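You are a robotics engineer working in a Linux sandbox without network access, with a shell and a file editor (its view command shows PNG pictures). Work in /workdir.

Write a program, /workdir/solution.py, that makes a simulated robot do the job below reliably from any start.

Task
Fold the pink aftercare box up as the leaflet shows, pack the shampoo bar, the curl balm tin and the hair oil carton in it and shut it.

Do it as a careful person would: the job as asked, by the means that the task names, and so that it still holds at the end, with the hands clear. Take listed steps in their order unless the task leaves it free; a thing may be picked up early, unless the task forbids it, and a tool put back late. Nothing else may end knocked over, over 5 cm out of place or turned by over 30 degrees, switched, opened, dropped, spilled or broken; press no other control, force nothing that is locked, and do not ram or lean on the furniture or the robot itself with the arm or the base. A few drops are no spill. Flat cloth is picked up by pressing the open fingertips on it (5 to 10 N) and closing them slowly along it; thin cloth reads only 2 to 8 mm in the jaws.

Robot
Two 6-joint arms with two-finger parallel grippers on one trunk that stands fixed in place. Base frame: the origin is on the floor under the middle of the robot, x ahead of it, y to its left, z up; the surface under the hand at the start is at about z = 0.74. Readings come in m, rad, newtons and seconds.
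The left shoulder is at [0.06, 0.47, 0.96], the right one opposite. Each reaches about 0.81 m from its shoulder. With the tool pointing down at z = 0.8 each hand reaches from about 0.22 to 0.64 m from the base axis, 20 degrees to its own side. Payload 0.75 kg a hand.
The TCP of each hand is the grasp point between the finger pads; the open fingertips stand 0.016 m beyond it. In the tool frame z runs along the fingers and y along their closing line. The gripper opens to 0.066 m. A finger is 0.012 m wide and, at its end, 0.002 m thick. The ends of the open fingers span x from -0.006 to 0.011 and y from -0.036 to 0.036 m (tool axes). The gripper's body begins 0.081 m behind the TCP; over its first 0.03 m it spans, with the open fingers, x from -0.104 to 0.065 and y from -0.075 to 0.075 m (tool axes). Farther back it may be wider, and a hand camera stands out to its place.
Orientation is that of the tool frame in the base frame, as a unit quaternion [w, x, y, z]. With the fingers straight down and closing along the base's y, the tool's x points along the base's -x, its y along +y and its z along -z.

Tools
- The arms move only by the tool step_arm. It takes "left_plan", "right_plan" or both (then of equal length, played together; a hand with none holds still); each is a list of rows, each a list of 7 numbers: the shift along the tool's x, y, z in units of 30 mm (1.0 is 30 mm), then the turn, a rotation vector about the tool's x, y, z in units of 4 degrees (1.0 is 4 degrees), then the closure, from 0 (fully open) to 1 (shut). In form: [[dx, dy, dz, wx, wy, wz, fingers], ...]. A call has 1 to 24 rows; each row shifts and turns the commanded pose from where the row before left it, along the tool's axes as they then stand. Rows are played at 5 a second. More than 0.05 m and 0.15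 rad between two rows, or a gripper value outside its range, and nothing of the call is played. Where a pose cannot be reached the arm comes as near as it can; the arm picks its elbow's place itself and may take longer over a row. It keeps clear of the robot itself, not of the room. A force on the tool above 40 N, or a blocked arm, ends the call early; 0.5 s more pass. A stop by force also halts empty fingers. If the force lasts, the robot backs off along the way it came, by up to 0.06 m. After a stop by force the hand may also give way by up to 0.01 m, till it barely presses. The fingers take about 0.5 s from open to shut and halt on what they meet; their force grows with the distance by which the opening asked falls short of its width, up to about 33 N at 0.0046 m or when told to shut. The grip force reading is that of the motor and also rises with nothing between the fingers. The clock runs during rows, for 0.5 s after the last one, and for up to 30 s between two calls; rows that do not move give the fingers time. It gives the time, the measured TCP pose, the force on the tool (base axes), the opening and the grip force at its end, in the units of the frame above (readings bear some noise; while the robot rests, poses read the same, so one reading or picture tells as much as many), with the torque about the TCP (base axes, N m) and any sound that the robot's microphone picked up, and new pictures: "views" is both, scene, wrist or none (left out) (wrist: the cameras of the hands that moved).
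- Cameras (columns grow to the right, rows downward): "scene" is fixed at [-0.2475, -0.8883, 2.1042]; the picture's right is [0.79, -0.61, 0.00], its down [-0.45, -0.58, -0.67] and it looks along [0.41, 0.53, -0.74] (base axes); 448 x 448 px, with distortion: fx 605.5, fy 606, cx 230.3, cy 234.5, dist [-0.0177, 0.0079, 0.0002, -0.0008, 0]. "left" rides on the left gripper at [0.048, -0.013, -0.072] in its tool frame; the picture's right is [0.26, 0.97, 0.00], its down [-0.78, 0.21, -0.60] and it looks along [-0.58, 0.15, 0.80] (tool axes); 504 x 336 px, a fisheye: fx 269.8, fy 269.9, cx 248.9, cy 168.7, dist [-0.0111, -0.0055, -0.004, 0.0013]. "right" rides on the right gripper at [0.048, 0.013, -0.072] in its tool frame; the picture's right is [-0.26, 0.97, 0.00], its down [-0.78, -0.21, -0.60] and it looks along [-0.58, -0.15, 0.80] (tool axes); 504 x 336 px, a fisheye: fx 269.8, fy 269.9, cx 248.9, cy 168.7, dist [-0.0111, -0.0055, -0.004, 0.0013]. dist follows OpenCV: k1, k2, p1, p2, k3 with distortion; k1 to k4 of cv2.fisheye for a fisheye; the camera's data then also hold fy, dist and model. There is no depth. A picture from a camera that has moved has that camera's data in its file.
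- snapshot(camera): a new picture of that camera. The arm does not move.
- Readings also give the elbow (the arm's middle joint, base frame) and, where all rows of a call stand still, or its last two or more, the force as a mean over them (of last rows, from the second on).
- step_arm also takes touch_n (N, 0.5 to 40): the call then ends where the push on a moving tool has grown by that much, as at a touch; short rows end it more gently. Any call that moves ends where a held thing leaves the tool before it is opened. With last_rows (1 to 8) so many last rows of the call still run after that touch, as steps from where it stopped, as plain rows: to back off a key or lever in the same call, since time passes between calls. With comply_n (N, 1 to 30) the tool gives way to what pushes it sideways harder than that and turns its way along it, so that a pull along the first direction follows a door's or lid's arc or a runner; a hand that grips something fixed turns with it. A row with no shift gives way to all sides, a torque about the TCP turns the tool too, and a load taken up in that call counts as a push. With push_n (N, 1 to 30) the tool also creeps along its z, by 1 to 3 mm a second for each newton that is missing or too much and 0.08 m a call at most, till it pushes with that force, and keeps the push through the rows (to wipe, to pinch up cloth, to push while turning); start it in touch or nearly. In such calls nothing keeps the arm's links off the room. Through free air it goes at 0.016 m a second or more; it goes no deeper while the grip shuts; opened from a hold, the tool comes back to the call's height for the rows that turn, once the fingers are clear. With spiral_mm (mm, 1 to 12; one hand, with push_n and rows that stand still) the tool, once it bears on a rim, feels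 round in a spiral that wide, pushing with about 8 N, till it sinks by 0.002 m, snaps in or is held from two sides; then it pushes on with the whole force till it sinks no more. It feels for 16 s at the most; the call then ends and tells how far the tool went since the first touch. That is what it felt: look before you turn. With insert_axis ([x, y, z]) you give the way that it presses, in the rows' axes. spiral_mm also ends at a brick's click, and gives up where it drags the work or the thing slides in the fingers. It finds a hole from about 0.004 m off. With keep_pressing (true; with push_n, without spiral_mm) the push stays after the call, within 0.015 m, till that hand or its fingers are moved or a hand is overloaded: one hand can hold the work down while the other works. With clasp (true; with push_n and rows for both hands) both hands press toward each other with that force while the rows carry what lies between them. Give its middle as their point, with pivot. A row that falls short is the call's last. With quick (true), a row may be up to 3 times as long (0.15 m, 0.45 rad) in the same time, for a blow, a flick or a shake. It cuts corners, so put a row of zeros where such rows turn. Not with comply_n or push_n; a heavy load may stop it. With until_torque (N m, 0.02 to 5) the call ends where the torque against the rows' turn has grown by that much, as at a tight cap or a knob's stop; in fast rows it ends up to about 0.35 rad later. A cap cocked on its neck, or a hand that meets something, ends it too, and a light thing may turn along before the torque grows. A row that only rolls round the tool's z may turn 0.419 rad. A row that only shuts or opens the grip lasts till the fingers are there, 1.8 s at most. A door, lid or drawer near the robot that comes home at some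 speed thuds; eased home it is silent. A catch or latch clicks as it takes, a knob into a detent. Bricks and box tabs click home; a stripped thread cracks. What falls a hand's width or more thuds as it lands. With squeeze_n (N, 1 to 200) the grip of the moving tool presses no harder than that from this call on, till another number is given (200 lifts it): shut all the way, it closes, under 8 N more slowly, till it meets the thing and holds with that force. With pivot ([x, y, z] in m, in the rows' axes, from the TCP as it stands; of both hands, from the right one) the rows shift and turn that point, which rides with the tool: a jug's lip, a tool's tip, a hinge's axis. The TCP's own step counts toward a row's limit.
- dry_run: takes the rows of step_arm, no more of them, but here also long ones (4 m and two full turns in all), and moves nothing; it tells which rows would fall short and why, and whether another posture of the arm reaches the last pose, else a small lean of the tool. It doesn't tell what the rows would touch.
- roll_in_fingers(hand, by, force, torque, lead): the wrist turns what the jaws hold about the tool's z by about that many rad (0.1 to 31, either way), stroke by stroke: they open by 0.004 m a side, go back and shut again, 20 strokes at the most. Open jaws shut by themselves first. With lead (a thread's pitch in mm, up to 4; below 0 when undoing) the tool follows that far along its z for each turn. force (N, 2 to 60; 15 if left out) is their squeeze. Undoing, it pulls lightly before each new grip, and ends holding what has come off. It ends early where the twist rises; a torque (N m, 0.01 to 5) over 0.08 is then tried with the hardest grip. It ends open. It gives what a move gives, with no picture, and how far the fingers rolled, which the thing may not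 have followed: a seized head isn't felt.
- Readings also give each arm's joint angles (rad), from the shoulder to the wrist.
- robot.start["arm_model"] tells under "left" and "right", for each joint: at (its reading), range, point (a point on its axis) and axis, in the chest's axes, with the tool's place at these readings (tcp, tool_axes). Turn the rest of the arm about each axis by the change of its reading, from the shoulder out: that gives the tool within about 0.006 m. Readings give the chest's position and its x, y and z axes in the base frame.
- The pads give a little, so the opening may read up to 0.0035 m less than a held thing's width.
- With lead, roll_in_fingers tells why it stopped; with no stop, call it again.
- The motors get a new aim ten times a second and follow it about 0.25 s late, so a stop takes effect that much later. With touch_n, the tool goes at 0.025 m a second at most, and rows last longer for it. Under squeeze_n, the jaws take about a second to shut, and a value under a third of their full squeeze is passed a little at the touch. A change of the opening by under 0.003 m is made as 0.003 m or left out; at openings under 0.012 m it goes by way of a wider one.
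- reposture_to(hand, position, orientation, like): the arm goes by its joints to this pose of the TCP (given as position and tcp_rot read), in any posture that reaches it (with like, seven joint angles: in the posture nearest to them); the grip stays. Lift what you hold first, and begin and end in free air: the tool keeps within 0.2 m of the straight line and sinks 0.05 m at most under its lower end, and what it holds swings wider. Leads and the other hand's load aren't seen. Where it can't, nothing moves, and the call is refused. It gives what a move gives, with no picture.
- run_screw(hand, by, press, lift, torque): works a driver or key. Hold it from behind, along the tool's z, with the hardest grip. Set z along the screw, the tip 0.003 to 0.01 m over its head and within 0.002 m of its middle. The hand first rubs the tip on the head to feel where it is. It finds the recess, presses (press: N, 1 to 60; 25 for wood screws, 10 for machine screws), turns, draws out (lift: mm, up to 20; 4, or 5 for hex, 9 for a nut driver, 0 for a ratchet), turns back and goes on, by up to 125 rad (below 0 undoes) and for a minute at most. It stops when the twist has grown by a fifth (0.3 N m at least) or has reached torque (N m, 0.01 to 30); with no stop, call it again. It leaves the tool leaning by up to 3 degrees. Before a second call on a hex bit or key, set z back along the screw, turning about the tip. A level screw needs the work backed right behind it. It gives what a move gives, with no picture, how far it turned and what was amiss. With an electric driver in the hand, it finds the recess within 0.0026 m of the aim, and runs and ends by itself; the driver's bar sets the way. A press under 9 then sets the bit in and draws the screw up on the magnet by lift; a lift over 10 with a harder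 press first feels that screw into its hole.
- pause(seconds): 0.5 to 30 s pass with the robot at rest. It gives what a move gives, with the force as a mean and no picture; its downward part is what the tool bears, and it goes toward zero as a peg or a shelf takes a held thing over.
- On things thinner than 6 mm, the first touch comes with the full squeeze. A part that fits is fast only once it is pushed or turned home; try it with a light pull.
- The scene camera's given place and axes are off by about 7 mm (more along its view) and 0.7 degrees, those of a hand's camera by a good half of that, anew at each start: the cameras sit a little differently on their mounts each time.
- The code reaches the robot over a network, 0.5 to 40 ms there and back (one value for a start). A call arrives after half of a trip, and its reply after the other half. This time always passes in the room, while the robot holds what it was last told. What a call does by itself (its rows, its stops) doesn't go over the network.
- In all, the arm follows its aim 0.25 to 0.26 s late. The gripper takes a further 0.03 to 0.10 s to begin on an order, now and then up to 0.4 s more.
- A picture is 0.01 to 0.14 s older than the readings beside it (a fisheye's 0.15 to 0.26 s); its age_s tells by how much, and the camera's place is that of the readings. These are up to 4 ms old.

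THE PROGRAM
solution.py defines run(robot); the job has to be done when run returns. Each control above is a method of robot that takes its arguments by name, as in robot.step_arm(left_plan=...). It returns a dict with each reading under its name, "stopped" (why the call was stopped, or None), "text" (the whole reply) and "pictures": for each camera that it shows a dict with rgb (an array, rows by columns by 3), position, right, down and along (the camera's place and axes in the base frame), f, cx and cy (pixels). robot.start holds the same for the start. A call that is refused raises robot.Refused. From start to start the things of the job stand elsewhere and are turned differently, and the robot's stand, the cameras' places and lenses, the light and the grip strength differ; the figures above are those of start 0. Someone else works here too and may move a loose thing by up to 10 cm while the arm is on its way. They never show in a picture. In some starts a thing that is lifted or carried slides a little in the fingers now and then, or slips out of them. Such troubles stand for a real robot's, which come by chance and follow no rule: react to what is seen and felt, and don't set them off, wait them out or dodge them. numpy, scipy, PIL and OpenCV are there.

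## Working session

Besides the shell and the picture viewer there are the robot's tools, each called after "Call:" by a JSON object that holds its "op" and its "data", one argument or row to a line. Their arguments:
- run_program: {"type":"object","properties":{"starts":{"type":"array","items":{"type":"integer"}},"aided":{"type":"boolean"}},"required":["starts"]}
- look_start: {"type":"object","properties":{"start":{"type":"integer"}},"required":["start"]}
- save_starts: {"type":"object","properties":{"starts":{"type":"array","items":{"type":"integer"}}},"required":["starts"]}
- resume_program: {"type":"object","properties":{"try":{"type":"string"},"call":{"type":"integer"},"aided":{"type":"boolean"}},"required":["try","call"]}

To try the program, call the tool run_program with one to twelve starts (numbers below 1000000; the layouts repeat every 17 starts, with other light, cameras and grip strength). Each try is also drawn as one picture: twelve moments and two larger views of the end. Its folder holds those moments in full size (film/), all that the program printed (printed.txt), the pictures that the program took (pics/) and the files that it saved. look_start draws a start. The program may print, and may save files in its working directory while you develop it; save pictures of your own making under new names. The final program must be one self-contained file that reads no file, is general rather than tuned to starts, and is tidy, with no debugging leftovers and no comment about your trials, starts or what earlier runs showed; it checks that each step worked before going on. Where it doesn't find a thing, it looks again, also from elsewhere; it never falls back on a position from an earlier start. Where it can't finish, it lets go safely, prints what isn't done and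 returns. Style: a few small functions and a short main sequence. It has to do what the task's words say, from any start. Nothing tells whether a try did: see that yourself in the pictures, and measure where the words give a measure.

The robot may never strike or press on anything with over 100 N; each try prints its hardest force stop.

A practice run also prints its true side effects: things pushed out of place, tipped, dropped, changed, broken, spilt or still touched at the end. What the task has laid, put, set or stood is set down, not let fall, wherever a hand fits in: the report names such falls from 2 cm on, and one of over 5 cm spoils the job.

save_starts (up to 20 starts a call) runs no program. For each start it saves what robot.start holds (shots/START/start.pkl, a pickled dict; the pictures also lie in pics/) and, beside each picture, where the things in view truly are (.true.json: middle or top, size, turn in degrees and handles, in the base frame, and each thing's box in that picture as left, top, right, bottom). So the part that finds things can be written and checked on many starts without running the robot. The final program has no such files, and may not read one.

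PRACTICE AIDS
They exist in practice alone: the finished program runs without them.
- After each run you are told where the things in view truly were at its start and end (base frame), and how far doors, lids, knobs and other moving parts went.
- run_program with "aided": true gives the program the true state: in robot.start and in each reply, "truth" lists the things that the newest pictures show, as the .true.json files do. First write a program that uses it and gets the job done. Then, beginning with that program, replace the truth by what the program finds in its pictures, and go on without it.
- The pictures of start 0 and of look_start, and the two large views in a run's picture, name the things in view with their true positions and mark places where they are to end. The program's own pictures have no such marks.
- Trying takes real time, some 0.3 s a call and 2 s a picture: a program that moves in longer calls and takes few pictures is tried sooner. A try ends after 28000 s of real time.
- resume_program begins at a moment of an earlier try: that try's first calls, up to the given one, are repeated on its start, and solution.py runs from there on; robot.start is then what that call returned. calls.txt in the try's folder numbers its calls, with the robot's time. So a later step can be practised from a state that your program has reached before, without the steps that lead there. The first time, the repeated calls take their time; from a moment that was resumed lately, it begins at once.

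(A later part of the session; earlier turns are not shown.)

View /tmp/a.png

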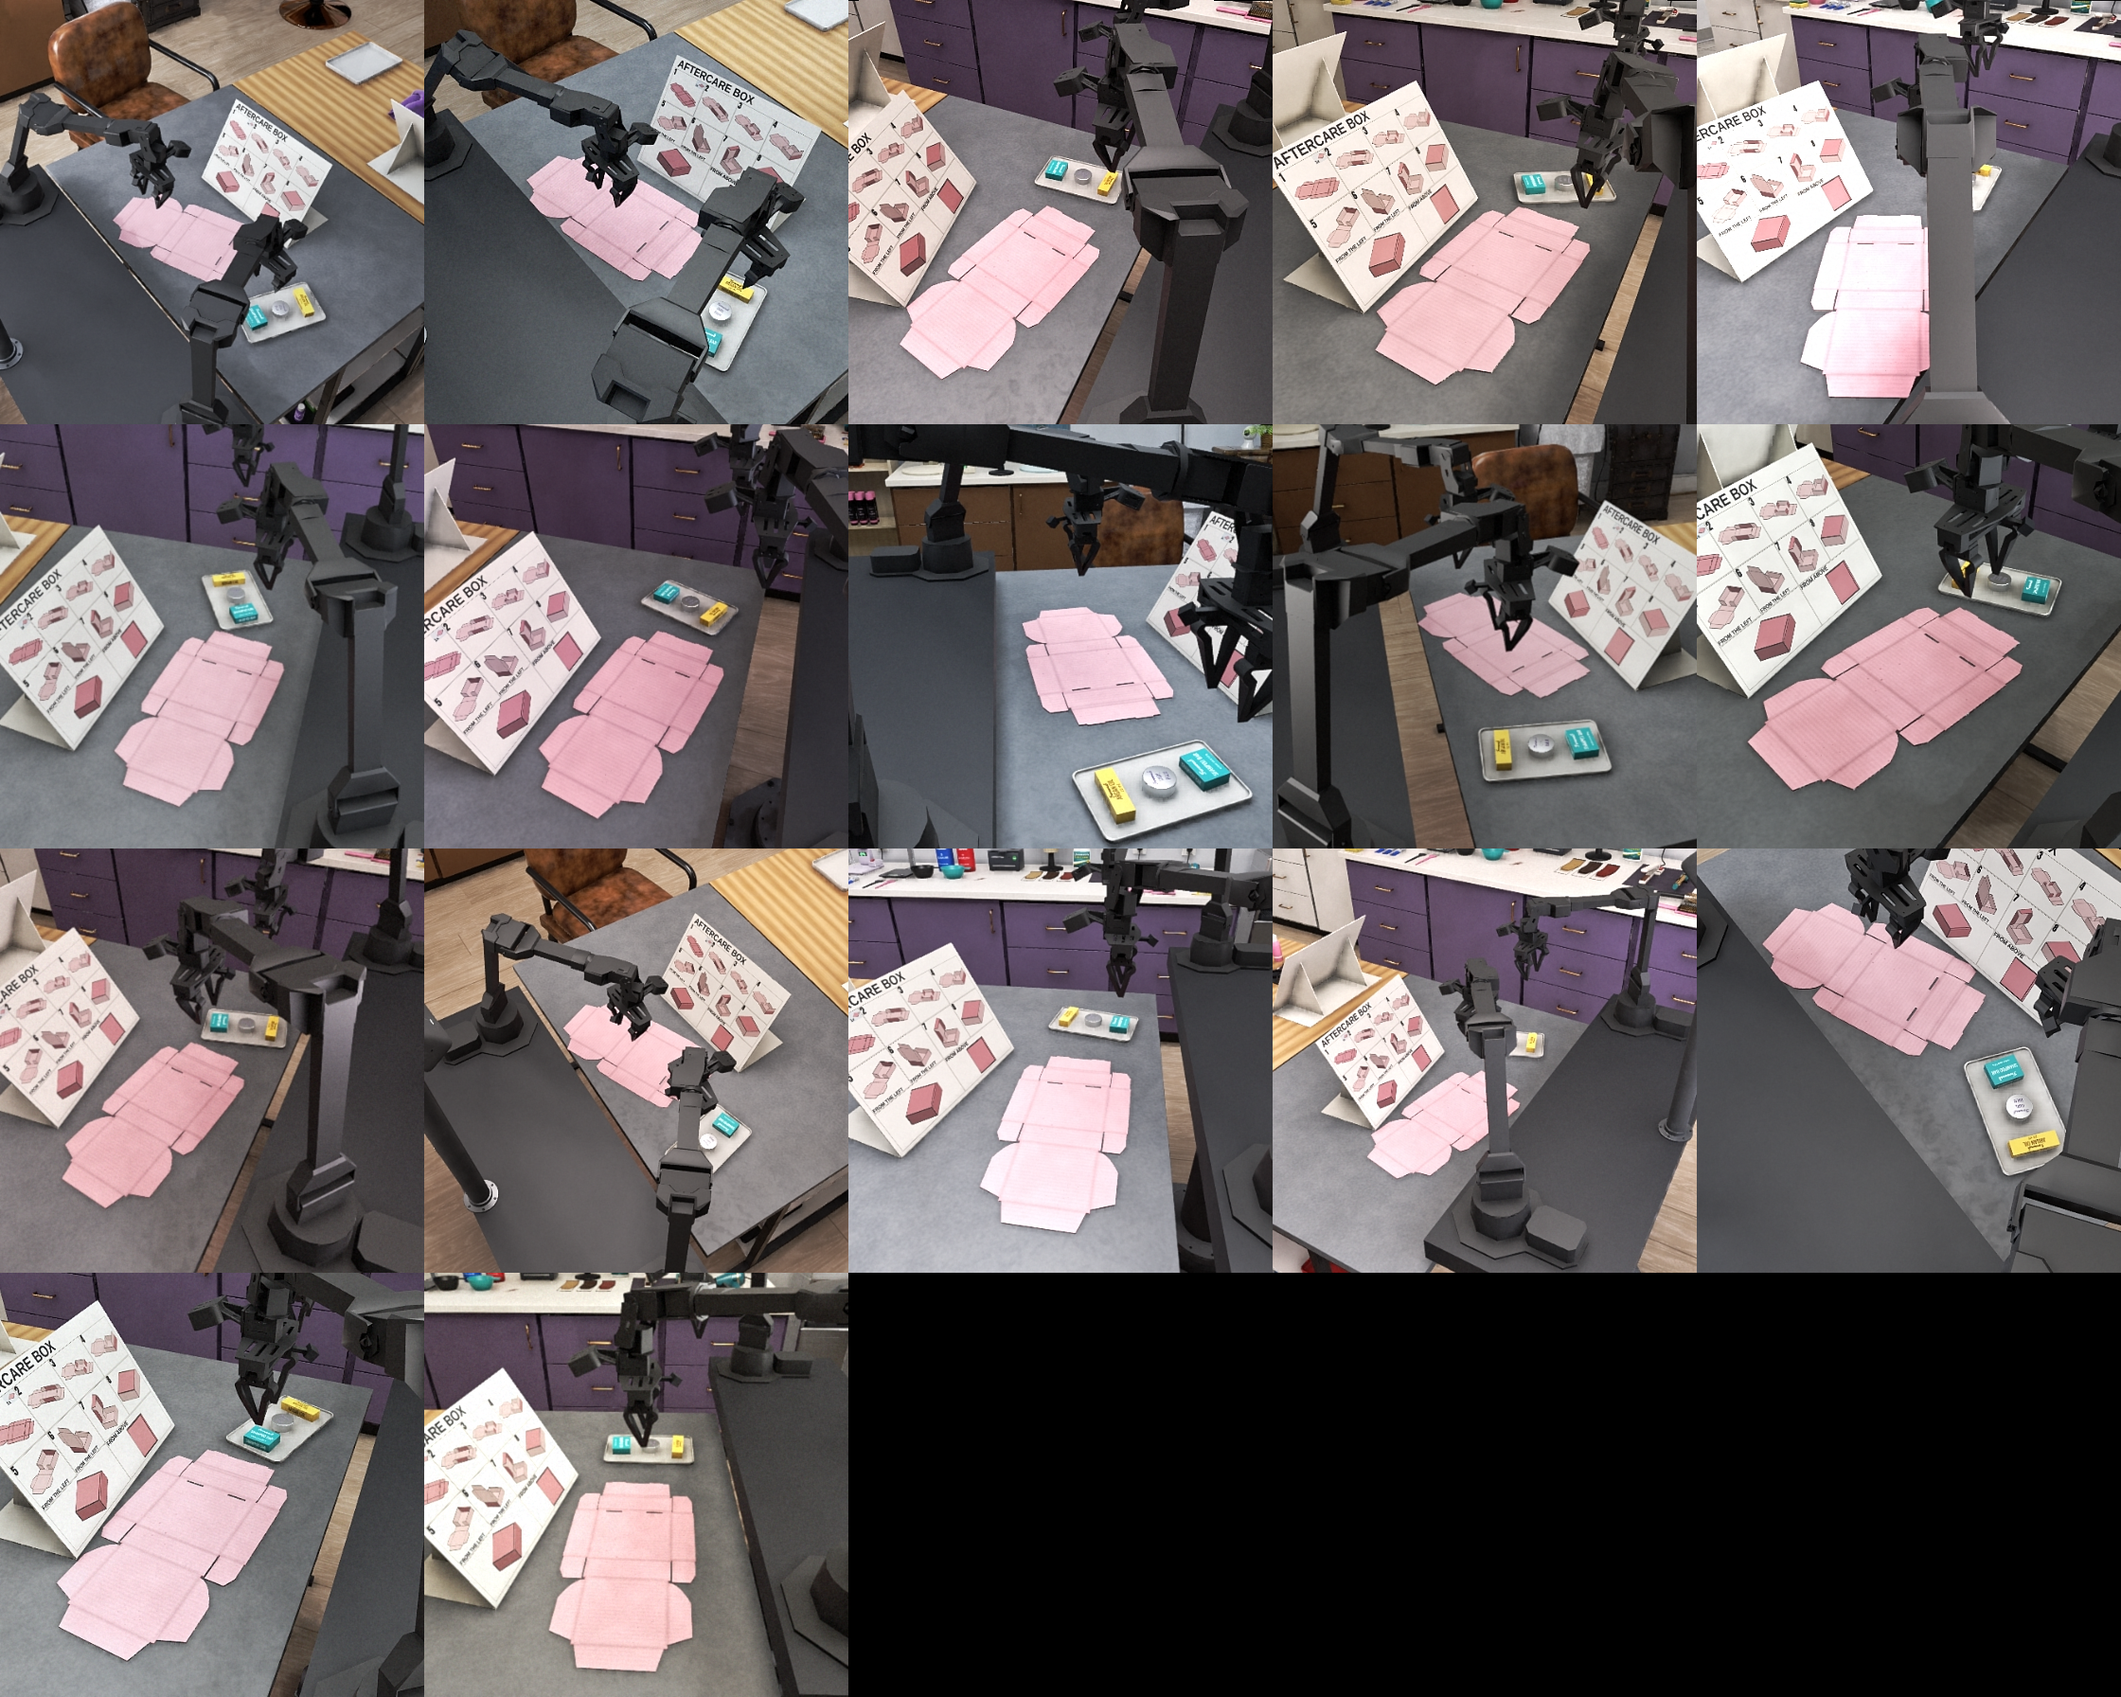

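```bash
cd /workdir
cat > solution.py <<'EOF'
import numpy as np
from scipy.spatial.transform import Rotation as Rot
np.set_printoptions(precision=4, suppress=True, linewidth=200)
DOWN = np.diag([-1.0, 1, -1])
def pose(r, h):
    q = r[h + "_tcp_rot"]
    return np.array(r[h + "_position"]), Rot.from_quat([q[1], q[2], q[3], q[0]]).as_matrix()
def rows(p0, R0, p1, R1, g):
    rv = Rot.from_matrix(R0.T @ R1).as_rotvec()
    n = max(1, int(np.ceil(max(np.linalg.norm(p1 - p0) / 0.03, np.linalg.norm(rv) / 0.12))))
    out = []; R = R0
    for i in range(n):
        out.append([*(R.T @ (p1 - p0) / n / 0.03), *(np.degrees(rv / n) / 4), g])
        R = R @ Rot.from_rotvec(rv / n).as_matrix()
    return [[float(x) for x in r] for r in out]
def run(robot):
    r = robot.start
    print([m for m in dir(robot) if not m.startswith('_')])
    cmd = {h: pose(r, h) for h in ("left", "right")}
    def go(h, p, R, g=0, views="wrist"):
        p = np.array(p, float)
        rr = rows(*cmd[h], p, R, g) + [[0,0,0,0,0,0,g]]
        r = robot.step_arm(**{h + "_plan": rr}, views=views)
        cmd[h] = (p, R)
        pm, Rm = pose(r, h)
        print(h, p, 'err', pm - p, np.degrees(Rot.from_matrix(Rm @ R.T).as_rotvec()), r['stopped'], r[h+'_ft_force'], r['time_s'])
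        return r
    ry = lambda a: Rot.from_euler('y', a, degrees=True).as_matrix()
    rz = lambda a: Rot.from_euler('z', a, degrees=True).as_matrix()
    r = go('left', [0.40, 0.10, 0.98], ry(-20) @ DOWN)
    print(r['text']); print(r.keys())
    r = go('left', [0.50, 0.16, 0.95], ry(-25) @ DOWN)
    r = go('left', [0.52, 0.08, 0.95], ry(-25) @ DOWN)
    r = go('left', [0.52, 0.02, 0.95], ry(-25) @ DOWN)
    r = go('left', [0.40, 0.10, 0.95], ry(20) @ DOWN, 1)
    r = go('left', [0.40, 0.10, 0.95], ry(20) @ DOWN, 1)
    r = go('left', [0.40, 0.10, 0.95], ry(20) @ DOWN, 1, 'none')
    r = go('left', [0.35, 0.20, 0.88], ry(20) @ DOWN, 1)
    r = go('left', [0.42, 0.0, 0.88], ry(20) @ DOWN, 1, 'both')
    print(robot.dry_run(left_plan=[[0,0,20,0,0,0,0]]))
    print(r.get('truth'))
EOF
```

```text
(no output)
```

Call:
{"op": "run_program", "data": {
  "starts": [0],
  "aided": true
}}

```text
start 0: the program ran to its end; ended at 14 s after 10 calls; force stops 0; side effects: none; picture: runs/002_start0/film.png
truly, at the start (base frame, m): pink aftercare box middle [0.457, 0.053, 0.741], turned 24.0 degrees; shampoo bar middle [0.395, -0.259, 0.754], turned -103.0 degrees; pink aftercare box inside top [0.456, 0.055, 0.743], turned 24.0 degrees; curl balm tin middle [0.469, -0.282, 0.754], turned -115.0 degrees; hair oil carton middle [0.539, -0.304, 0.754], turned -110.0 degrees; goods tray middle [0.467, -0.281, 0.745], turned -107.0 degrees; pink aftercare box left back ear middle [0.319, 0.102, 0.741], turned to 0.0 degrees (shut 90.0, open 0.0); pink aftercare box left side middle [0.36, 0.01, 0.741], turned to -0.0 degrees (shut 90.0, open 0.0); pink aftercare box left front ear middle [0.401, -0.084, 0.741], turned to -0.0 degrees (shut 90.0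, open 0.0); pink aftercare box left lid wing middle [0.288, 0.197, 0.741], turned to 0.0 degrees (shut 90.0, open 0.0); pink aftercare box back wall middle [0.416, 0.146, 0.741], turned to -0.0 degrees (shut 90.0, open 0.0); pink aftercare box inner wall middle [0.52, -0.09, 0.741], turned to 0.0 degrees (shut 90.0, open 0.0); pink aftercare box wall top middle [0.509, -0.065, 0.741], turned to -0.0 degrees (shut 90.0, open 0.0); pink aftercare box lid middle [0.377, 0.233, 0.741], turned to 0.0 degrees (shut 90.0, open 0.0); pink aftercare box front wall middle [0.498, -0.04, 0.741], turned to -0.0 degrees (shut 90.0, open 0.0); pink aftercare box right back ear middle [0.513, 0.188, 0.741], turned to 0.0 degrees (shut 90.0, open 0.0)
truly, at the end (base frame, m): pink aftercare box middle [0.457, 0.053, 0.741], turned 24.0 degrees; shampoo bar middle [0.395, -0.259, 0.754], turned -103.0 degrees; pink aftercare box inside top [0.456, 0.055, 0.743], turned 24.0 degrees; curl balm tin middle [0.469, -0.282, 0.754], turned -115.0 degrees; hair oil carton middle [0.539, -0.304, 0.754], turned -110.0 degrees; pink aftercare box left side middle [0.36, 0.01, 0.741], turned to -0.0 degrees (shut 90.0, open 0.0); pink aftercare box back wall middle [0.416, 0.146, 0.741], turned to -0.0 degrees (shut 90.0, open 0.0); pink aftercare box left back ear middle [0.319, 0.102, 0.741], turned to 0.0 degrees (shut 90.0, open 0.0); pink aftercare box front wall middle [0.498, -0.04, 0.741], turned to -0.0 degrees (shut 90.0, open 0.0); pink aftercare box left front ear middle [0.401, -0.084, 0.741], turned to -0.0 degrees (shut 90.0, open 0.0); pink aftercare box wall top middle [0.509, -0.065, 0.741], turned to -0.0 degrees (shut 90.0, open 0.0); pink aftercare box right side middle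 [0.554, 0.096, 0.741], turned to -0.0 degrees (shut 90.0, open 0.0); pink aftercare box inner wall middle [0.52, -0.09, 0.741], turned to 0.0 degrees (shut 90.0, open 0.0); pink aftercare box right back ear middle [0.513, 0.188, 0.741], turned to 0.0 degrees (shut 90.0, open 0.0); pink aftercare box right front ear middle [0.595, 0.002, 0.741], turned to -0.0 degrees (shut 90.0, open 0.0); pink aftercare box lid middle [0.377, 0.233, 0.741], turned to 0.0 degrees (shut 90.0, open 0.0)
truly, parts that move: pink aftercare box left back ear turns from 90 (shut) to 0 (open) degrees: 0 at the start, 0 to 0 on the way, 0 at the end; pink aftercare box left side turns from 90 (shut) to 0 (open) degrees: -0 at the start, -0 to -0 on the way, -0 at the end; pink aftercare box left front ear turns from 90 (shut) to 0 (open) degrees: -0 at the start, -0 to -0 on the way, -0 at the end; pink aftercare box left lid wing turns from 90 (shut) to 0 (open) degrees: 0 at the start, 0 to 0 on the way, 0 at the end; pink aftercare box back wall turns from 90 (shut) to 0 (open) degrees: -0 at the start, -0 to -0 on the way, -0 at the end; pink aftercare box inner wall turns from 90 (shut) to 0 (open) degrees: 0 at the start, 0 to 0 on the way, 0 at the end; pink aftercare box wall top turns from 90 (shut) to 0 (open) degrees: -0 at the start, -0 to -0 on the way, -0 at the end; pink aftercare box lid turns from 90 (shut) to 0 (open) degrees: 0 at the start, 0 to 0 on the way, 0 at the end
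15.0, 'tilt': 0, 'foot_top_z': [0.744, 0.764]}, {'name': 'hair oil carton', 'centre': [0.539, -0.304, 0.754], 'size': [0.088, 0.028, 0.02], 'yaw': -110.0, 'tilt': 0, 'foot_top_z': [0.744, 0.764]}, {'name': 'pink aftercare box left side', 'centre': [0.36, 0.01, 0.741], 'moves': 'turns', 'axis': [-0.41, 0.91, 0.0], 'pivot': [0.382, 0.02, 0.741], 'now': -0.0, 'shut_open': [90.0, 0.0]}, {'name': 'pink aftercare box back wall', 'centre': [0.416, 0.146, 0.741], 'moves': 'turns', 'axis': [0.91, 0.41, 0.0], 'pivot': [0.426, 0.123, 0.741], 'now': -0.0, 'shut_open': [90.0, 0.0]}, {'name': 'pink aftercare box left back ear', 'centre': [0.319, 0.102, 0.741], 'handles': [[0.319, 0.125, 0.741]], 'moves': 'turns', 'axis': [0.91, 0.41, 0.0], 'pivot': [0.329, 0.076, 0.741], 'now': 0.0, 'shut_open': [90.0, 0.0]}, {'name': 'pink aftercare box front wall', 'centre': [0.498, -0.04, 0.741], 'moves': 'turns', 'axis': [-0.91, -0.41, 0.0], 'pivot': [0.488, -0.017, 0.741], 'now': -0.0, 'shut_open': [90.0, 0.0]}, {'name': 'pink aftercare box left front ear', 'centre': [0.401, -0.084, 0.741], 'handles': [[0.42, -0.1, 0.741]], 'moves': 'turns', 'axis': [-0.91, -0.41, 0.0], 'pivot': [0.389, -0.057, 0.741], 'now': -0.0, 'shut_open': [90.0, 0.0]}, {'name': 'pink aftercare box wall top', 'centre': [0.509, -0.065, 0.741], 'moves': 'turns', 'axis': [-0.91, -0.41, 0.0], 'pivot': [0.508, -0.062, 0.741], 'now': -0.0, 'shut_open': [90.0, 0.0]}, {'name': 'pink aftercare box right side', 'centre': [0.554, 0.096, 0.741], 'moves': 'turns', 'axis': [0.41, -0.91, 0.0], 'pivot': [0.531, 0.086, 0.741], 'now': -0.0, 'shut_open': [90.0, 0.0]}, {'name': 'pink aftercare box inner wall', 'centre': [0.52, -0.09, 0.741], 'handles': [[0.527, -0.105, 0.741]], 'moves': 'turns', 'axis': [-0.91, -0.41, 0.0], 'pivot': [0.511, -0.068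, 0.741], 'now': 0.0, 'shut_open': [90.0, 0.0]}, {'name': 'pink aftercare box right back ear', 'centre': [0.513, 0.188, 0.741], 'handles': [[0.5, 0.206, 0.741]], 'moves': 'turns', 'axis': [0.91, 0.41, 0.0], 'pivot': [0.524, 0.163, 0.741], 'now': 0.0, 'shut_open': [90.0, 0.0]}, {'name': 'pink aftercare box right front ear', 'centre': [0.595, 0.002, 0.741], 'handles': [[0.601, -0.02, 0.741]], 'moves': 'turns', 'axis': [-0.91, -0.41, 0.0], 'pivot': [0.584, 0.03, 0.741], 'now': -0.0, 'shut_open': [90.0, 0.0]}, {'name': 'pink aftercare box lid', 'centre': [0.377, 0.233, 0.741], 'moves': 'turns', 'axis': [0.91, 0.41, 0.0], 'pivot': [0.406, 0.168, 0.741], 'now': 0.0, 'shut_open': [90.0, 0.0]}]
```

```bash
cd /workdir; ls runs/002_start0 runs/002_start0/pics; cut -c1-900 runs/002_start0/printed.txt | head -50; cat runs/002_start0/calls.txt | cut -c1-200
python3 -c "
from PIL import Image
import glob
f=sorted(glob.glob('runs/002_start0/pics/*left.png'))
print(f)
W=Image.new('RGB',(504*3,336*3))
for i,x in enumerate(f[:9]): W.paste(Image.open(x).rotate(180),(504*(i%3),336*(i//3)))
W.save('/tmp/a.png')"
```

```text
runs/002_start0:
calls.txt
film
film.png
pics
printed.txt
solution.py

runs/002_start0/pics:
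000_left.json
000_left.png
000_right.json
000_right.png
000_scene.json
000_scene.png
001_left.json
001_left.png
002_left.json
002_left.png
003_left.json
003_left.png
004_left.json
004_left.png
006_left.json
006_left.png
007_left.json
007_left.png
009_left.json
009_left.png
011_left.json
011_left.png
011_scene.json
011_scene.png
['Refused', 'start']
left [0.4  0.1  0.98] err [-0.0021 -0.0019 -0.0081] [0.3386 0.8869 0.0597] None [4.4, -6.0, 0.9] 1.7
time_s: 1.7
left_position: [0.3979, 0.0981, 0.9719]
left_tcp_rot: [0.166, 0.0, 0.986, 0.003]
left_ft_force: [4.4, -6.0, 0.9]
left_wrist_torque: [0.07, 0.09, 0.01]
left_width: 0.066
left_gripper_force: 0.0
left_joint angles: [0.939, 0.384, 0.0, 1.372, -0.29, 1.206, 1.019]
left_elbow: [0.1589, 0.3349, 1.216]
right_position: [0.3784, -0.3069, 0.9901]
right_tcp_rot: [-0.006, -0.001, 1.0, -0.003]
right_ft_force: [0.1, -0.7, 0.4]
right_wrist_torque: [-0.01, 0.02, -0.05]
right_width: 0.066
right_gripper_force: 0.0
right_joint angles: [0.473, 0.03, 0.0, 1.772, 0.002, 1.354, 0.469]
right_elbow: [0.1209, -0.4389, 1.2578]
left joints allow a turn about the tool's z of: [4.014, -1.92]
chest position: [-0.0001, -0.0, 0.96]
chest axes: [[1.0, 0.0, 0.0], [0.0, 1.0, 0.0], [0.0, 0.0, 1.0]]
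dict_keys(['stopped', 'text', 'time_s', 'left_position', 'left_tcp_rot', 'left_ft_force', 'left_wrist_torque', 'left_width', 'left_gripper_force', 'left_joint angles', 'left_elbow', 'right_position', 'right_tcp_rot', 'right_ft_force', 'right_wrist_torque', 'right_width', 'right_gripper_force', 'right_joint angles', 'right_elbow', "left joints allow a turn about the tool's z of", 'chest position', 'chest axes', 'truth', 'pictures'])
left [0.5  0.16 0.95] err [-0.0033  0.0007  0.0004] [-0.5219  0.4023  0.2364] None [-3.9, 2.5, 0.3] 3.5
left [0.52 0.08 0.95] err [-0.0028  0.001   0.    ] [-0.3108  0.2903 -0.1863] None [-6.1, 7.4, -0.5] 4.8
left [0.52 0.02 0.95] err [-0.0017  0.0059  0.0021] [-0.5592  0.1784 -0.124 ] None [-3.3, 4.2, -0.4] 5.7
left [0.4  0.1  0.95] err [-0.0011  0.0055 -0.0104] [0.4711 0.7326 0.0332] None [8.2, -7.9, 0.3] 7.9
left [0.4  0.1  0.95] err [-0.0013  0.0056 -0.0102] [0.4711 0.7326 0.0332] None [8.1, -7.0, 0.0] 8.8
left [0.4  0.1  0.95] err [-0.0013  0.0057 -0.01  ] [0.4711 0.7326 0.0332] None [8.9, -6.9, 0.3] 9.7
left [0.35 0.2  0.88] err [-0.0022  0.0037 -0.0057] [0.    0.866 0.   ] None [5.5, -4.7, -2.0] 11.4
left [0.42 0.   0.88] err [-0.0118  0.0432  0.0011] [-0.3186 -0.077   0.1725] None [-3.1, 3.7, 0.3] 13.8
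{'stopped': None, 'text': 'left hand would fall short: row 1 (row 1: joint 2 at its end (1 is at the shoulder); short by 0.327 m and 0.0 rad; no clear posture reaches the last pose from here)', 'left hand would fall short': 'row 1 (row 1: joint 2 at its end (1 is at the shoulder); short by 0.327 m and 0.0 rad; no clear posture reaches the last pose from here)', 'truth': [{'name': 'pink aftercare box', 'centre': [0.457, 0.053, 0.741], 'size': [0.163, 0.153, 0.003], 'yaw': 24.0, 'tilt': 0, 'foot_top_z': [0.74, 0.743]}, {'name': 'shampoo bar', 'centre': [0.395, -0.259, 0.754], 'size': [0.062, 0.048, 0.02], 'yaw': -103.0, 'tilt': 0, 'foot_top_z': [0.744, 0.764]}, {'name': 'pink aftercare box inside', 'top': [0.456, 0.055, 0.743], 'size': [0.136, 0.116], 'yaw': 24.0}, {'name': 'curl balm tin', 'centre': [0.469, -0.282, 0.754], 'size': [0.05, 0.05, 0.02], 'yaw': -115.0, 'tilt': 0, 'foot_top_z'
[{'name': 'pink aftercare box', 'centre': [0.457, 0.053, 0.741], 'size': [0.163, 0.153, 0.003], 'yaw': 24.0, 'tilt': 0, 'foot_top_z': [0.74, 0.743]}, {'name': 'shampoo bar', 'centre': [0.395, -0.259, 0.754], 'size': [0.062, 0.048, 0.02], 'yaw': -103.0, 'tilt': 0, 'foot_top_z': [0.744, 0.764]}, {'name': 'pink aftercare box inside', 'top': [0.456, 0.055, 0.743], 'size': [0.136, 0.116], 'yaw': 24.0}, {'name': 'curl balm tin', 'centre': [0.469, -0.282, 0.754], 'size': [0.05, 0.05, 0.02], 'yaw': -115.0, 'tilt': 0, 'foot_top_z': [0.744, 0.764]}, {'name': 'hair oil carton', 'centre': [0.539, -0.304, 0.754], 'size': [0.088, 0.028, 0.02], 'yaw': -110.0, 'tilt': 0, 'foot_top_z': [0.744, 0.764]}, {'name': 'pink aftercare box left side', 'centre': [0.36, 0.01, 0.741], 'moves': 'turns', 'axis': [-0.41, 0.91, 0.0], 'pivot': [0.382, 0.02, 0.741], 'now': -0.0, 'shut_open': [90.0, 0.0]}, {'name': 'pink a
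1 1.7 s step_arm
2 3.5 s step_arm
3 4.8 s step_arm
4 5.7 s step_arm
5 7.9 s step_arm
6 8.8 s step_arm
7 9.7 s step_arm
8 11.4 s step_arm
9 13.8 s step_arm
10 13.8 s dry_run
['runs/002_start0/pics/000_left.png', 'runs/002_start0/pics/001_left.png', 'runs/002_start0/pics/002_left.png', 'runs/002_start0/pics/003_left.png', 'runs/002_start0/pics/004_left.png', 'runs/002_start0/pics/006_left.png', 'runs/002_start0/pics/007_left.png', 'runs/002_start0/pics/009_left.png', 'runs/002_start0/pics/011_left.png']
```

View /tmp/a.png

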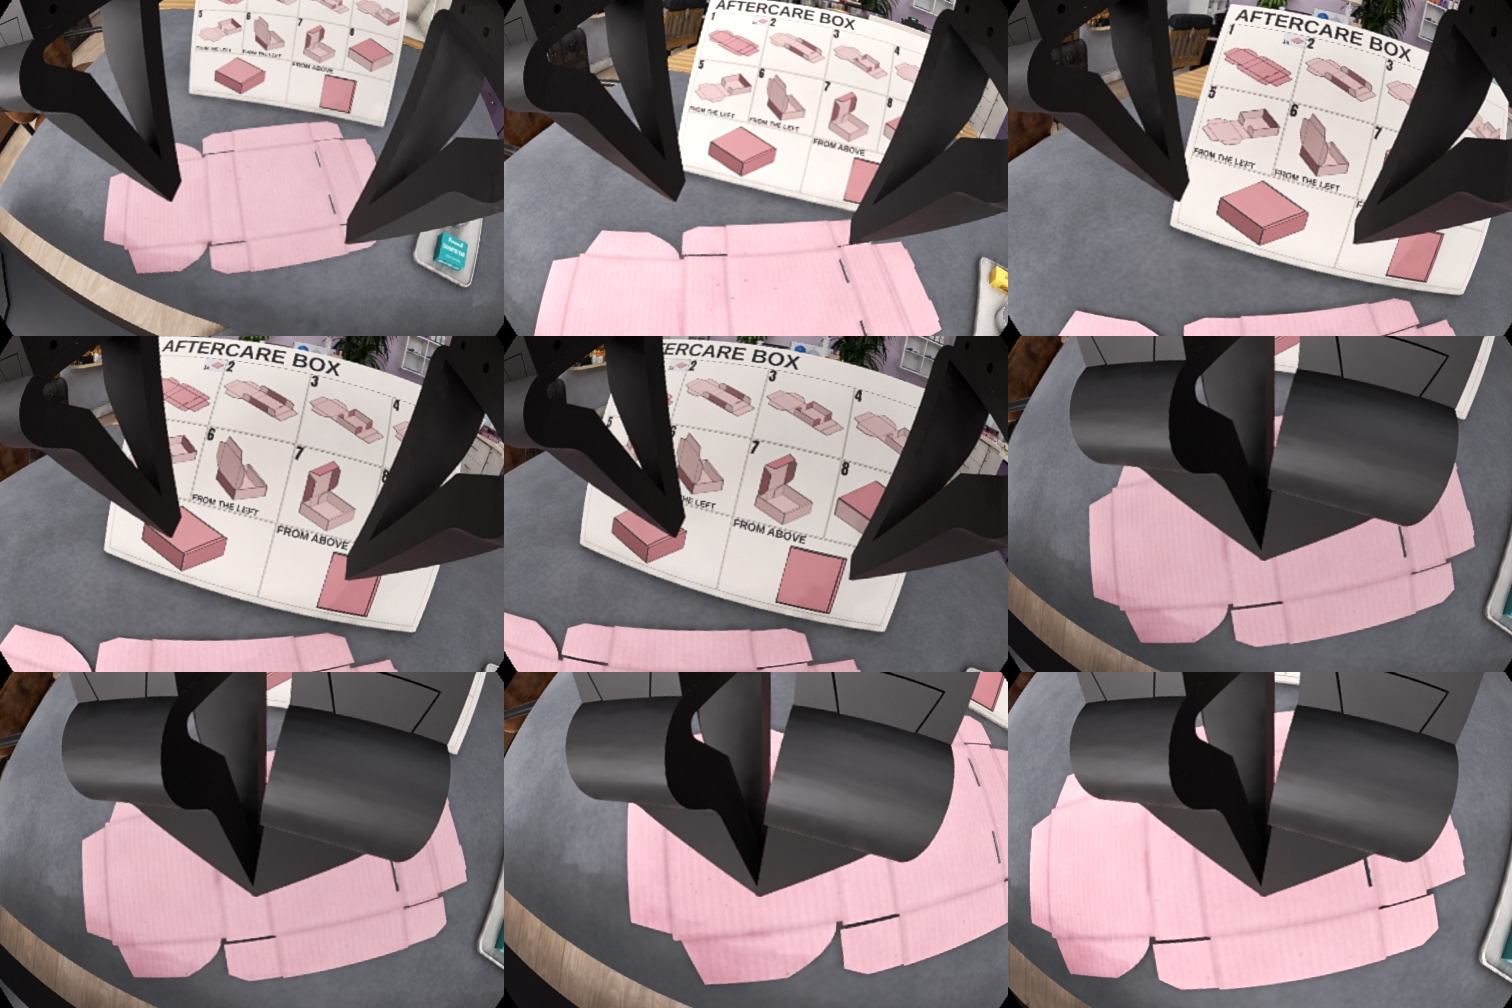

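```bash
cd /workdir; python3 -c "
from PIL import Image
L=lambda n: Image.open(f'runs/002_start0/pics/{n}_left.png').rotate(180)
W=Image.new('RGB',(1800,1300))
W.paste(L('002').crop((180,10,390,190)).resize((840,720),Image.LANCZOS),(0,0))
W.paste(L('004').crop((170,15,410,195)).resize((960,720),Image.LANCZOS),(840,0))
W.paste(Image.open('shots/3/pics/000_scene.png').crop((0,70,230,330)).resize((520,580),Image.LANCZOS),(0,720))
W.paste(Image.open('shots/9/pics/000_scene.png').crop((0,10,210,280)).resize((450,580),Image.LANCZOS),(520,720))
W.paste(Image.open('shots/3/pics/000_left.png').rotate(180).crop((130,0,440,200)).resize((830,540),Image.LANCZOS),(970,720))
W.save('/tmp/a.png')"
```

```text
(no output)
```

View /tmp/a.png

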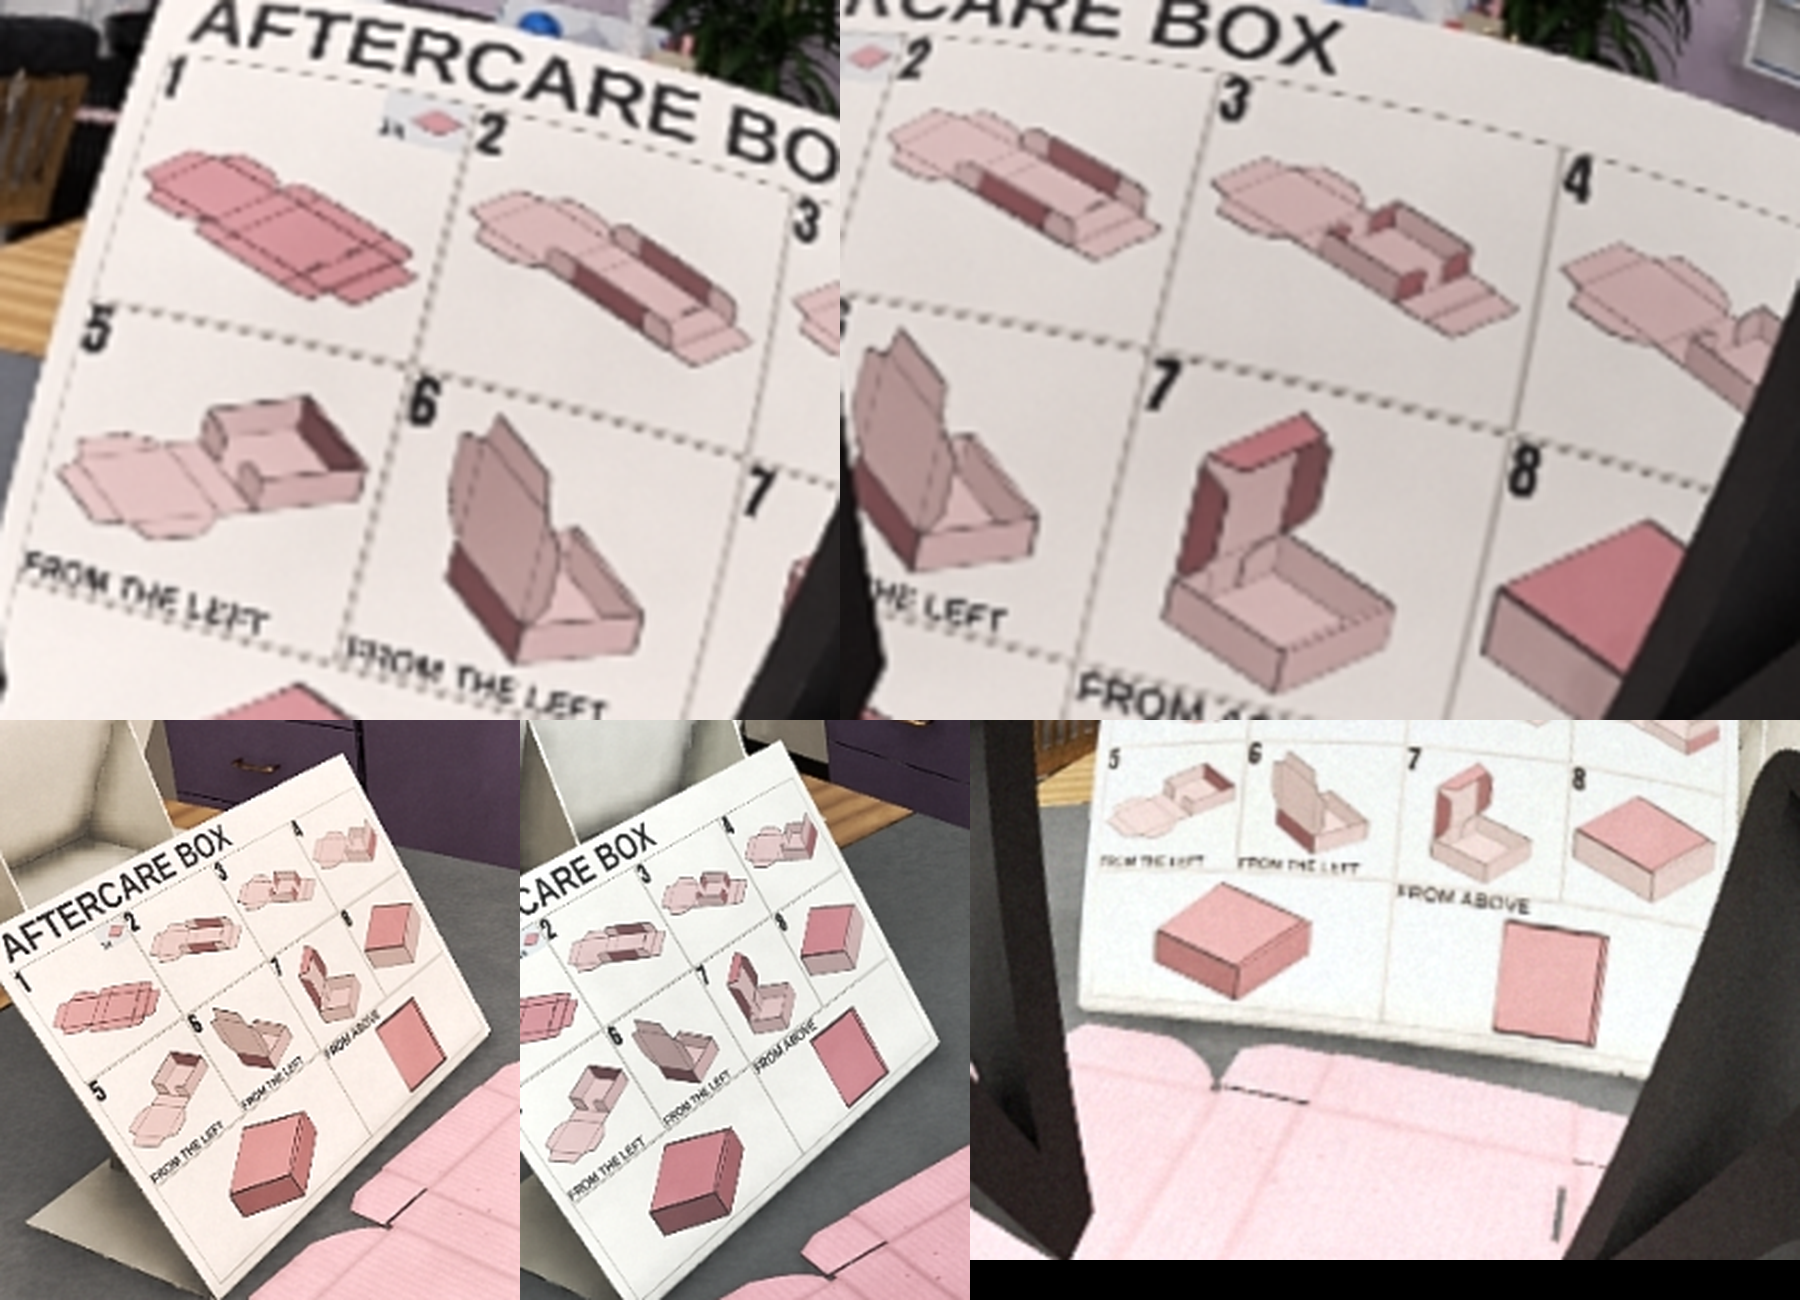

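```bash
cd /workdir
cat > /tmp/geo.py <<'EOF'
import json,numpy as np,collections
np.set_printoptions(precision=4,suppress=True)
acc=collections.defaultdict(list)
for s in range(17):
    th={}
    for c in ['scene','left','right']:
        for t in json.load(open(f'shots/{s}/pics/000_{c}.true.json'))['things']: th[t['name']]=t
    b=th['pink aftercare box']; c=np.array(b['centre'])
    l=th.get('pink aftercare box lid'); f=th.get('pink aftercare box inner wall')
    d=np.array(l['centre'])-np.array(f['centre'] if f else c); yaw=np.arctan2(-d[0],d[1])
    R=np.array([[np.cos(yaw),-np.sin(yaw),0],[np.sin(yaw),np.cos(yaw),0],[0,0,1]])
    for n,t in th.items():
        if 'moves' in t:
            acc[n[19:]].append(np.r_[(R.T@(np.array(t['centre'])-c))[:2],(R.T@(np.array(t['pivot'])-c))[:2],(R.T@np.array(t['axis']))[:2],(R.T@(np.array(t['handles'][0])-c))[:2] if 'handles' in t else [0,0], t['shut_open']])
for n,v in acc.items(): print(n.ljust(18),len(v),np.mean(v,0))
EOF
python3 /tmp/geo.py; pip list 2>/dev/null | head -30
```

```text
Traceback (most recent call last):
  File "/tmp/geo.py", line 10, in <module>
    d=np.array(l['centre'])-np.array(f['centre'] if f else c); yaw=np.arctan2(-d[0],d[1])
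               ~^^^^^^^^^^
TypeError: 'NoneType' object is not subscriptable
```

```bash
cd /workdir; sed -i "s/^    d=np.array(l/    if not l: continue\n    d=np.array(l/" /tmp/geo.py; python3 /tmp/geo.py; python3 -c "
import pickle,numpy as np
for s in range(17):
    st=pickle.load(open(f'shots/{s}/start.pkl','rb')); p=st['pictures']
    print(s,p['scene']['position'],p['scene']['f'],p['left']['f'],p['left']['cx'],p['left']['cy'],p['left']['dist'], st['arm_model']['left']['point'][1])
"; which gcc cc g++
```

```text
left back ear      7 [-0.1059  0.1005 -0.1069  0.0733  0.9985  0.0009 -0.0961  0.1216 90.
  0.    ]
left side          7 [-0.1064 -0.0001 -0.0814 -0.0002 -0.0009  0.9985  0.      0.     90.
  0.    ]
left front ear     7 [-0.1061 -0.1026 -0.1068 -0.0732 -0.9985 -0.0009 -0.0962 -0.1254 90.
  0.    ]
left lid wing      6 [-0.0957  0.2003 -0.0769  0.1974 -0.0014  0.9982 -0.11    0.2116 90.
  0.    ]
back wall          7 [ 0.0001  0.1012  0.0001  0.0765  0.9985  0.0009  0.      0.     90.
  0.    ]
inner wall         7 [ 0.     -0.1567  0.0001 -0.1326 -0.9985 -0.0009  0.0001 -0.1729 90.
  0.    ]
wall top           7 [ 0.     -0.1291  0.     -0.1257 -0.9985 -0.0009  0.      0.     90.
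  0.    ]
lid                7 [ 0.      0.1971  0.      0.1256  0.9985  0.0009  0.      0.     90.
  0.    ]
front wall         7 [ 0.0002 -0.1013 -0.     -0.0766 -0.9985 -0.0009  0.      0.     90.
  0.    ]
right back ear     2 [ 0.1055  0.1009  0.1059  0.0732  0.9993  0.0024  0.1014  0.1222 90.
  0.    ]
right side         6 [ 0.1064 -0.0001  0.0815  0.     -0.     -0.9986  0.      0.     90.
  0.    ]
right front ear    1 [ 0.106  -0.103   0.1061 -0.073  -1.0004  0.0018  0.1016 -0.1252 90.
  0.    ]
0 [-0.2475 -0.8883  2.1042] 605.5 269.8 248.9 168.7 [-0.0111 -0.0055 -0.004   0.0013] [0.06, 0.47, 0.0]
1 [-0.1834 -0.7111  1.8295] 605.5 269.8 248.9 168.7 [-0.0111 -0.0055 -0.004   0.0013] [0.06, 0.47, 0.0]
2 [0.0868 0.6942 1.5245] 462.6 269.8 248.9 168.7 [-0.0111 -0.0055 -0.004   0.0013] [0.06, 0.47, 0.0]
3 [0.149  0.6556 1.3343] 496.8 269.8 248.9 168.7 [-0.0111 -0.0055 -0.004   0.0013] [0.06, 0.47, 0.0]
4 [-0.0134  0.6672  1.3731] 483.1 269.8 248.9 168.7 [-0.0111 -0.0055 -0.004   0.0013] [0.06, 0.47, 0.0]
5 [0.1489 0.9568 1.684 ] 601.6 269.8 248.9 168.7 [-0.0111 -0.0055 -0.004   0.0013] [0.06, 0.47, 0.0]
6 [0.2833 0.7214 1.4545] 458.3 269.8 248.9 168.7 [-0.0111 -0.0055 -0.004   0.0013] [0.06, 0.47, 0.0]
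7 [ 0.2191 -0.8087  1.2714] 526.5 269.8 248.9 168.7 [-0.0111 -0.0055 -0.004   0.0013] [0.06, 0.47, 0.0]
8 [ 0.1601 -0.9541  1.5242] 605.5 269.8 248.9 168.7 [-0.0111 -0.0055 -0.004   0.0013] [0.06, 0.47, 0.0]
9 [0.0454 0.793  1.4074] 592.7 269.8 248.9 168.7 [-0.0111 -0.0055 -0.004   0.0013] [0.06, 0.47, 0.0]
10 [0.0792 0.8056 1.5158] 437.7 269.8 248.9 168.7 [-0.0111 -0.0055 -0.004   0.0013] [0.06, 0.47, 0.0]
11 [-0.1362 -0.6844  2.2349] 605.5 269.8 248.9 168.7 [-0.0111 -0.0055 -0.004   0.0013] [0.06, 0.47, 0.0]
12 [0.334  0.8825 1.3258] 441.7 269.8 248.9 168.7 [-0.0111 -0.0055 -0.004   0.0013] [0.06, 0.47, 0.0]
13 [-0.3163  1.1923  1.8795] 605.5 269.8 248.9 168.7 [-0.0111 -0.0055 -0.004   0.0013] [0.06, 0.47, 0.0]
14 [ 0.0337 -0.3538  1.6333] 536.8 269.8 248.9 168.7 [-0.0111 -0.0055 -0.004   0.0013] [0.06, 0.47, 0.0]
15 [0.1566 0.7719 1.401 ] 562.8 269.8 248.9 168.7 [-0.0111 -0.0055 -0.004   0.0013] [0.06, 0.47, 0.0]
16 [0.3662 0.8883 1.3572] 456.4 269.8 248.9 168.7 [-0.0111 -0.0055 -0.004   0.0013] [0.06, 0.47, 0.0]which: no gcc in (/usr/local/sbin:/usr/local/bin:/usr/sbin:/usr/bin:/sbin:/bin)
which: no cc in (/usr/local/sbin:/usr/local/bin:/usr/sbin:/usr/bin:/sbin:/bin)
which: no g++ in (/usr/local/sbin:/usr/local/bin:/usr/sbin:/usr/bin:/sbin:/bin)
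```

```bash
mkdir -p /workdir/dev; cd /workdir; cat > dev/u.py <<'EOF'
import json, numpy as np, cv2, glob, os, pickle
from PIL import Image
from scipy.spatial.transform import Rotation as Rot
np.set_printoptions(precision=4,suppress=True,linewidth=200)
def load(path):
    p=json.load(open(path[:-4]+'.json'))
    p={k:(np.array(v) if isinstance(v,list) else v) for k,v in p.items()}
    p['rgb']=np.array(Image.open(path).convert('RGB'))
    return p
def camR(p):
    R=np.c_[p['right'],p['down'],p['along']]; U,_,V=np.linalg.svd(R); return U@V
def projc(p,c):
    c=np.asarray(c,float); k=p['dist']
    if p['model']=='fisheye':
        r=np.hypot(c[...,0],c[...,1])+1e-12; t=np.arctan2(r,c[...,2]); t2=t*t
        s=t*(1+t2*(k[0]+t2*(k[1]+t2*(k[2]+t2*k[3]))))/r
        x,y=c[...,0]*s,c[...,1]*s
    else:
        x,y=c[...,0]/c[...,2],c[...,1]/c[...,2]; r2=x*x+y*y; s=1+r2*(k[0]+r2*(k[1]+r2*k[4]))
        x,y=x*s+2*k[2]*x*y+k[3]*(r2+2*x*x), y*s+k[2]*(r2+2*y*y)+2*k[3]*x*y
    return np.stack([p['f']*x+p['cx'],p['fy']*y+p['cy']],-1)
def proj(p,X): return projc(p,(np.asarray(X)-p['position'])@camR(p))
def rz(a): return Rot.from_euler('z',a,degrees=True).as_matrix()
def ry(a): return Rot.from_euler('y',a,degrees=True).as_matrix()
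def rx(a): return Rot.from_euler('x',a,degrees=True).as_matrix()
def truth(s):
    th={}
    for c in ['scene','left','right']:
        for t in json.load(open(f'/workdir/shots/{s}/pics/000_{c}.true.json'))['things']: th[t['name'].replace('pink aftercare ','')]=t
    return th
def rectify(p,c,yaw,xr,yr,res,z=0.743):
    xs=np.arange(xr[1],xr[0],-res); ys=np.arange(yr[1],yr[0],-res)
    X,Y=np.meshgrid(xs,ys,indexing='ij')
    P=np.stack([X,Y,0*X],-1)@rz(yaw).T+[c[0],c[1],z]
    uv=proj(p,P).astype(np.float32)
    return cv2.remap(p['rgb'],uv[...,0],uv[...,1],cv2.INTER_CUBIC)
def sheet(ims,cols,path='/tmp/a.png'):
    ims=[Image.fromarray(i) if isinstance(i,np.ndarray) else i for i in ims]
    w=max(i.width for i in ims); h=max(i.height for i in ims)
    W=Image.new('RGB',(w*cols,h*((len(ims)+cols-1)//cols)))
    for k,i in enumerate(ims): W.paste(i,(w*(k%cols),h*(k//cols)))
    W.save(path)
EOF
cd dev; python3 -c "
from u import *
ims=[]
for s in (3,9,16,14):
    t=truth(s)['box']; p=load(f'../shots/{s}/pics/000_scene.png')
    ims.append(rectify(p,t['centre'],t['yaw'],(-.4,.4),(-.45,.45),.001))
sheet(ims,2)
"
```

```text
(no output)
```

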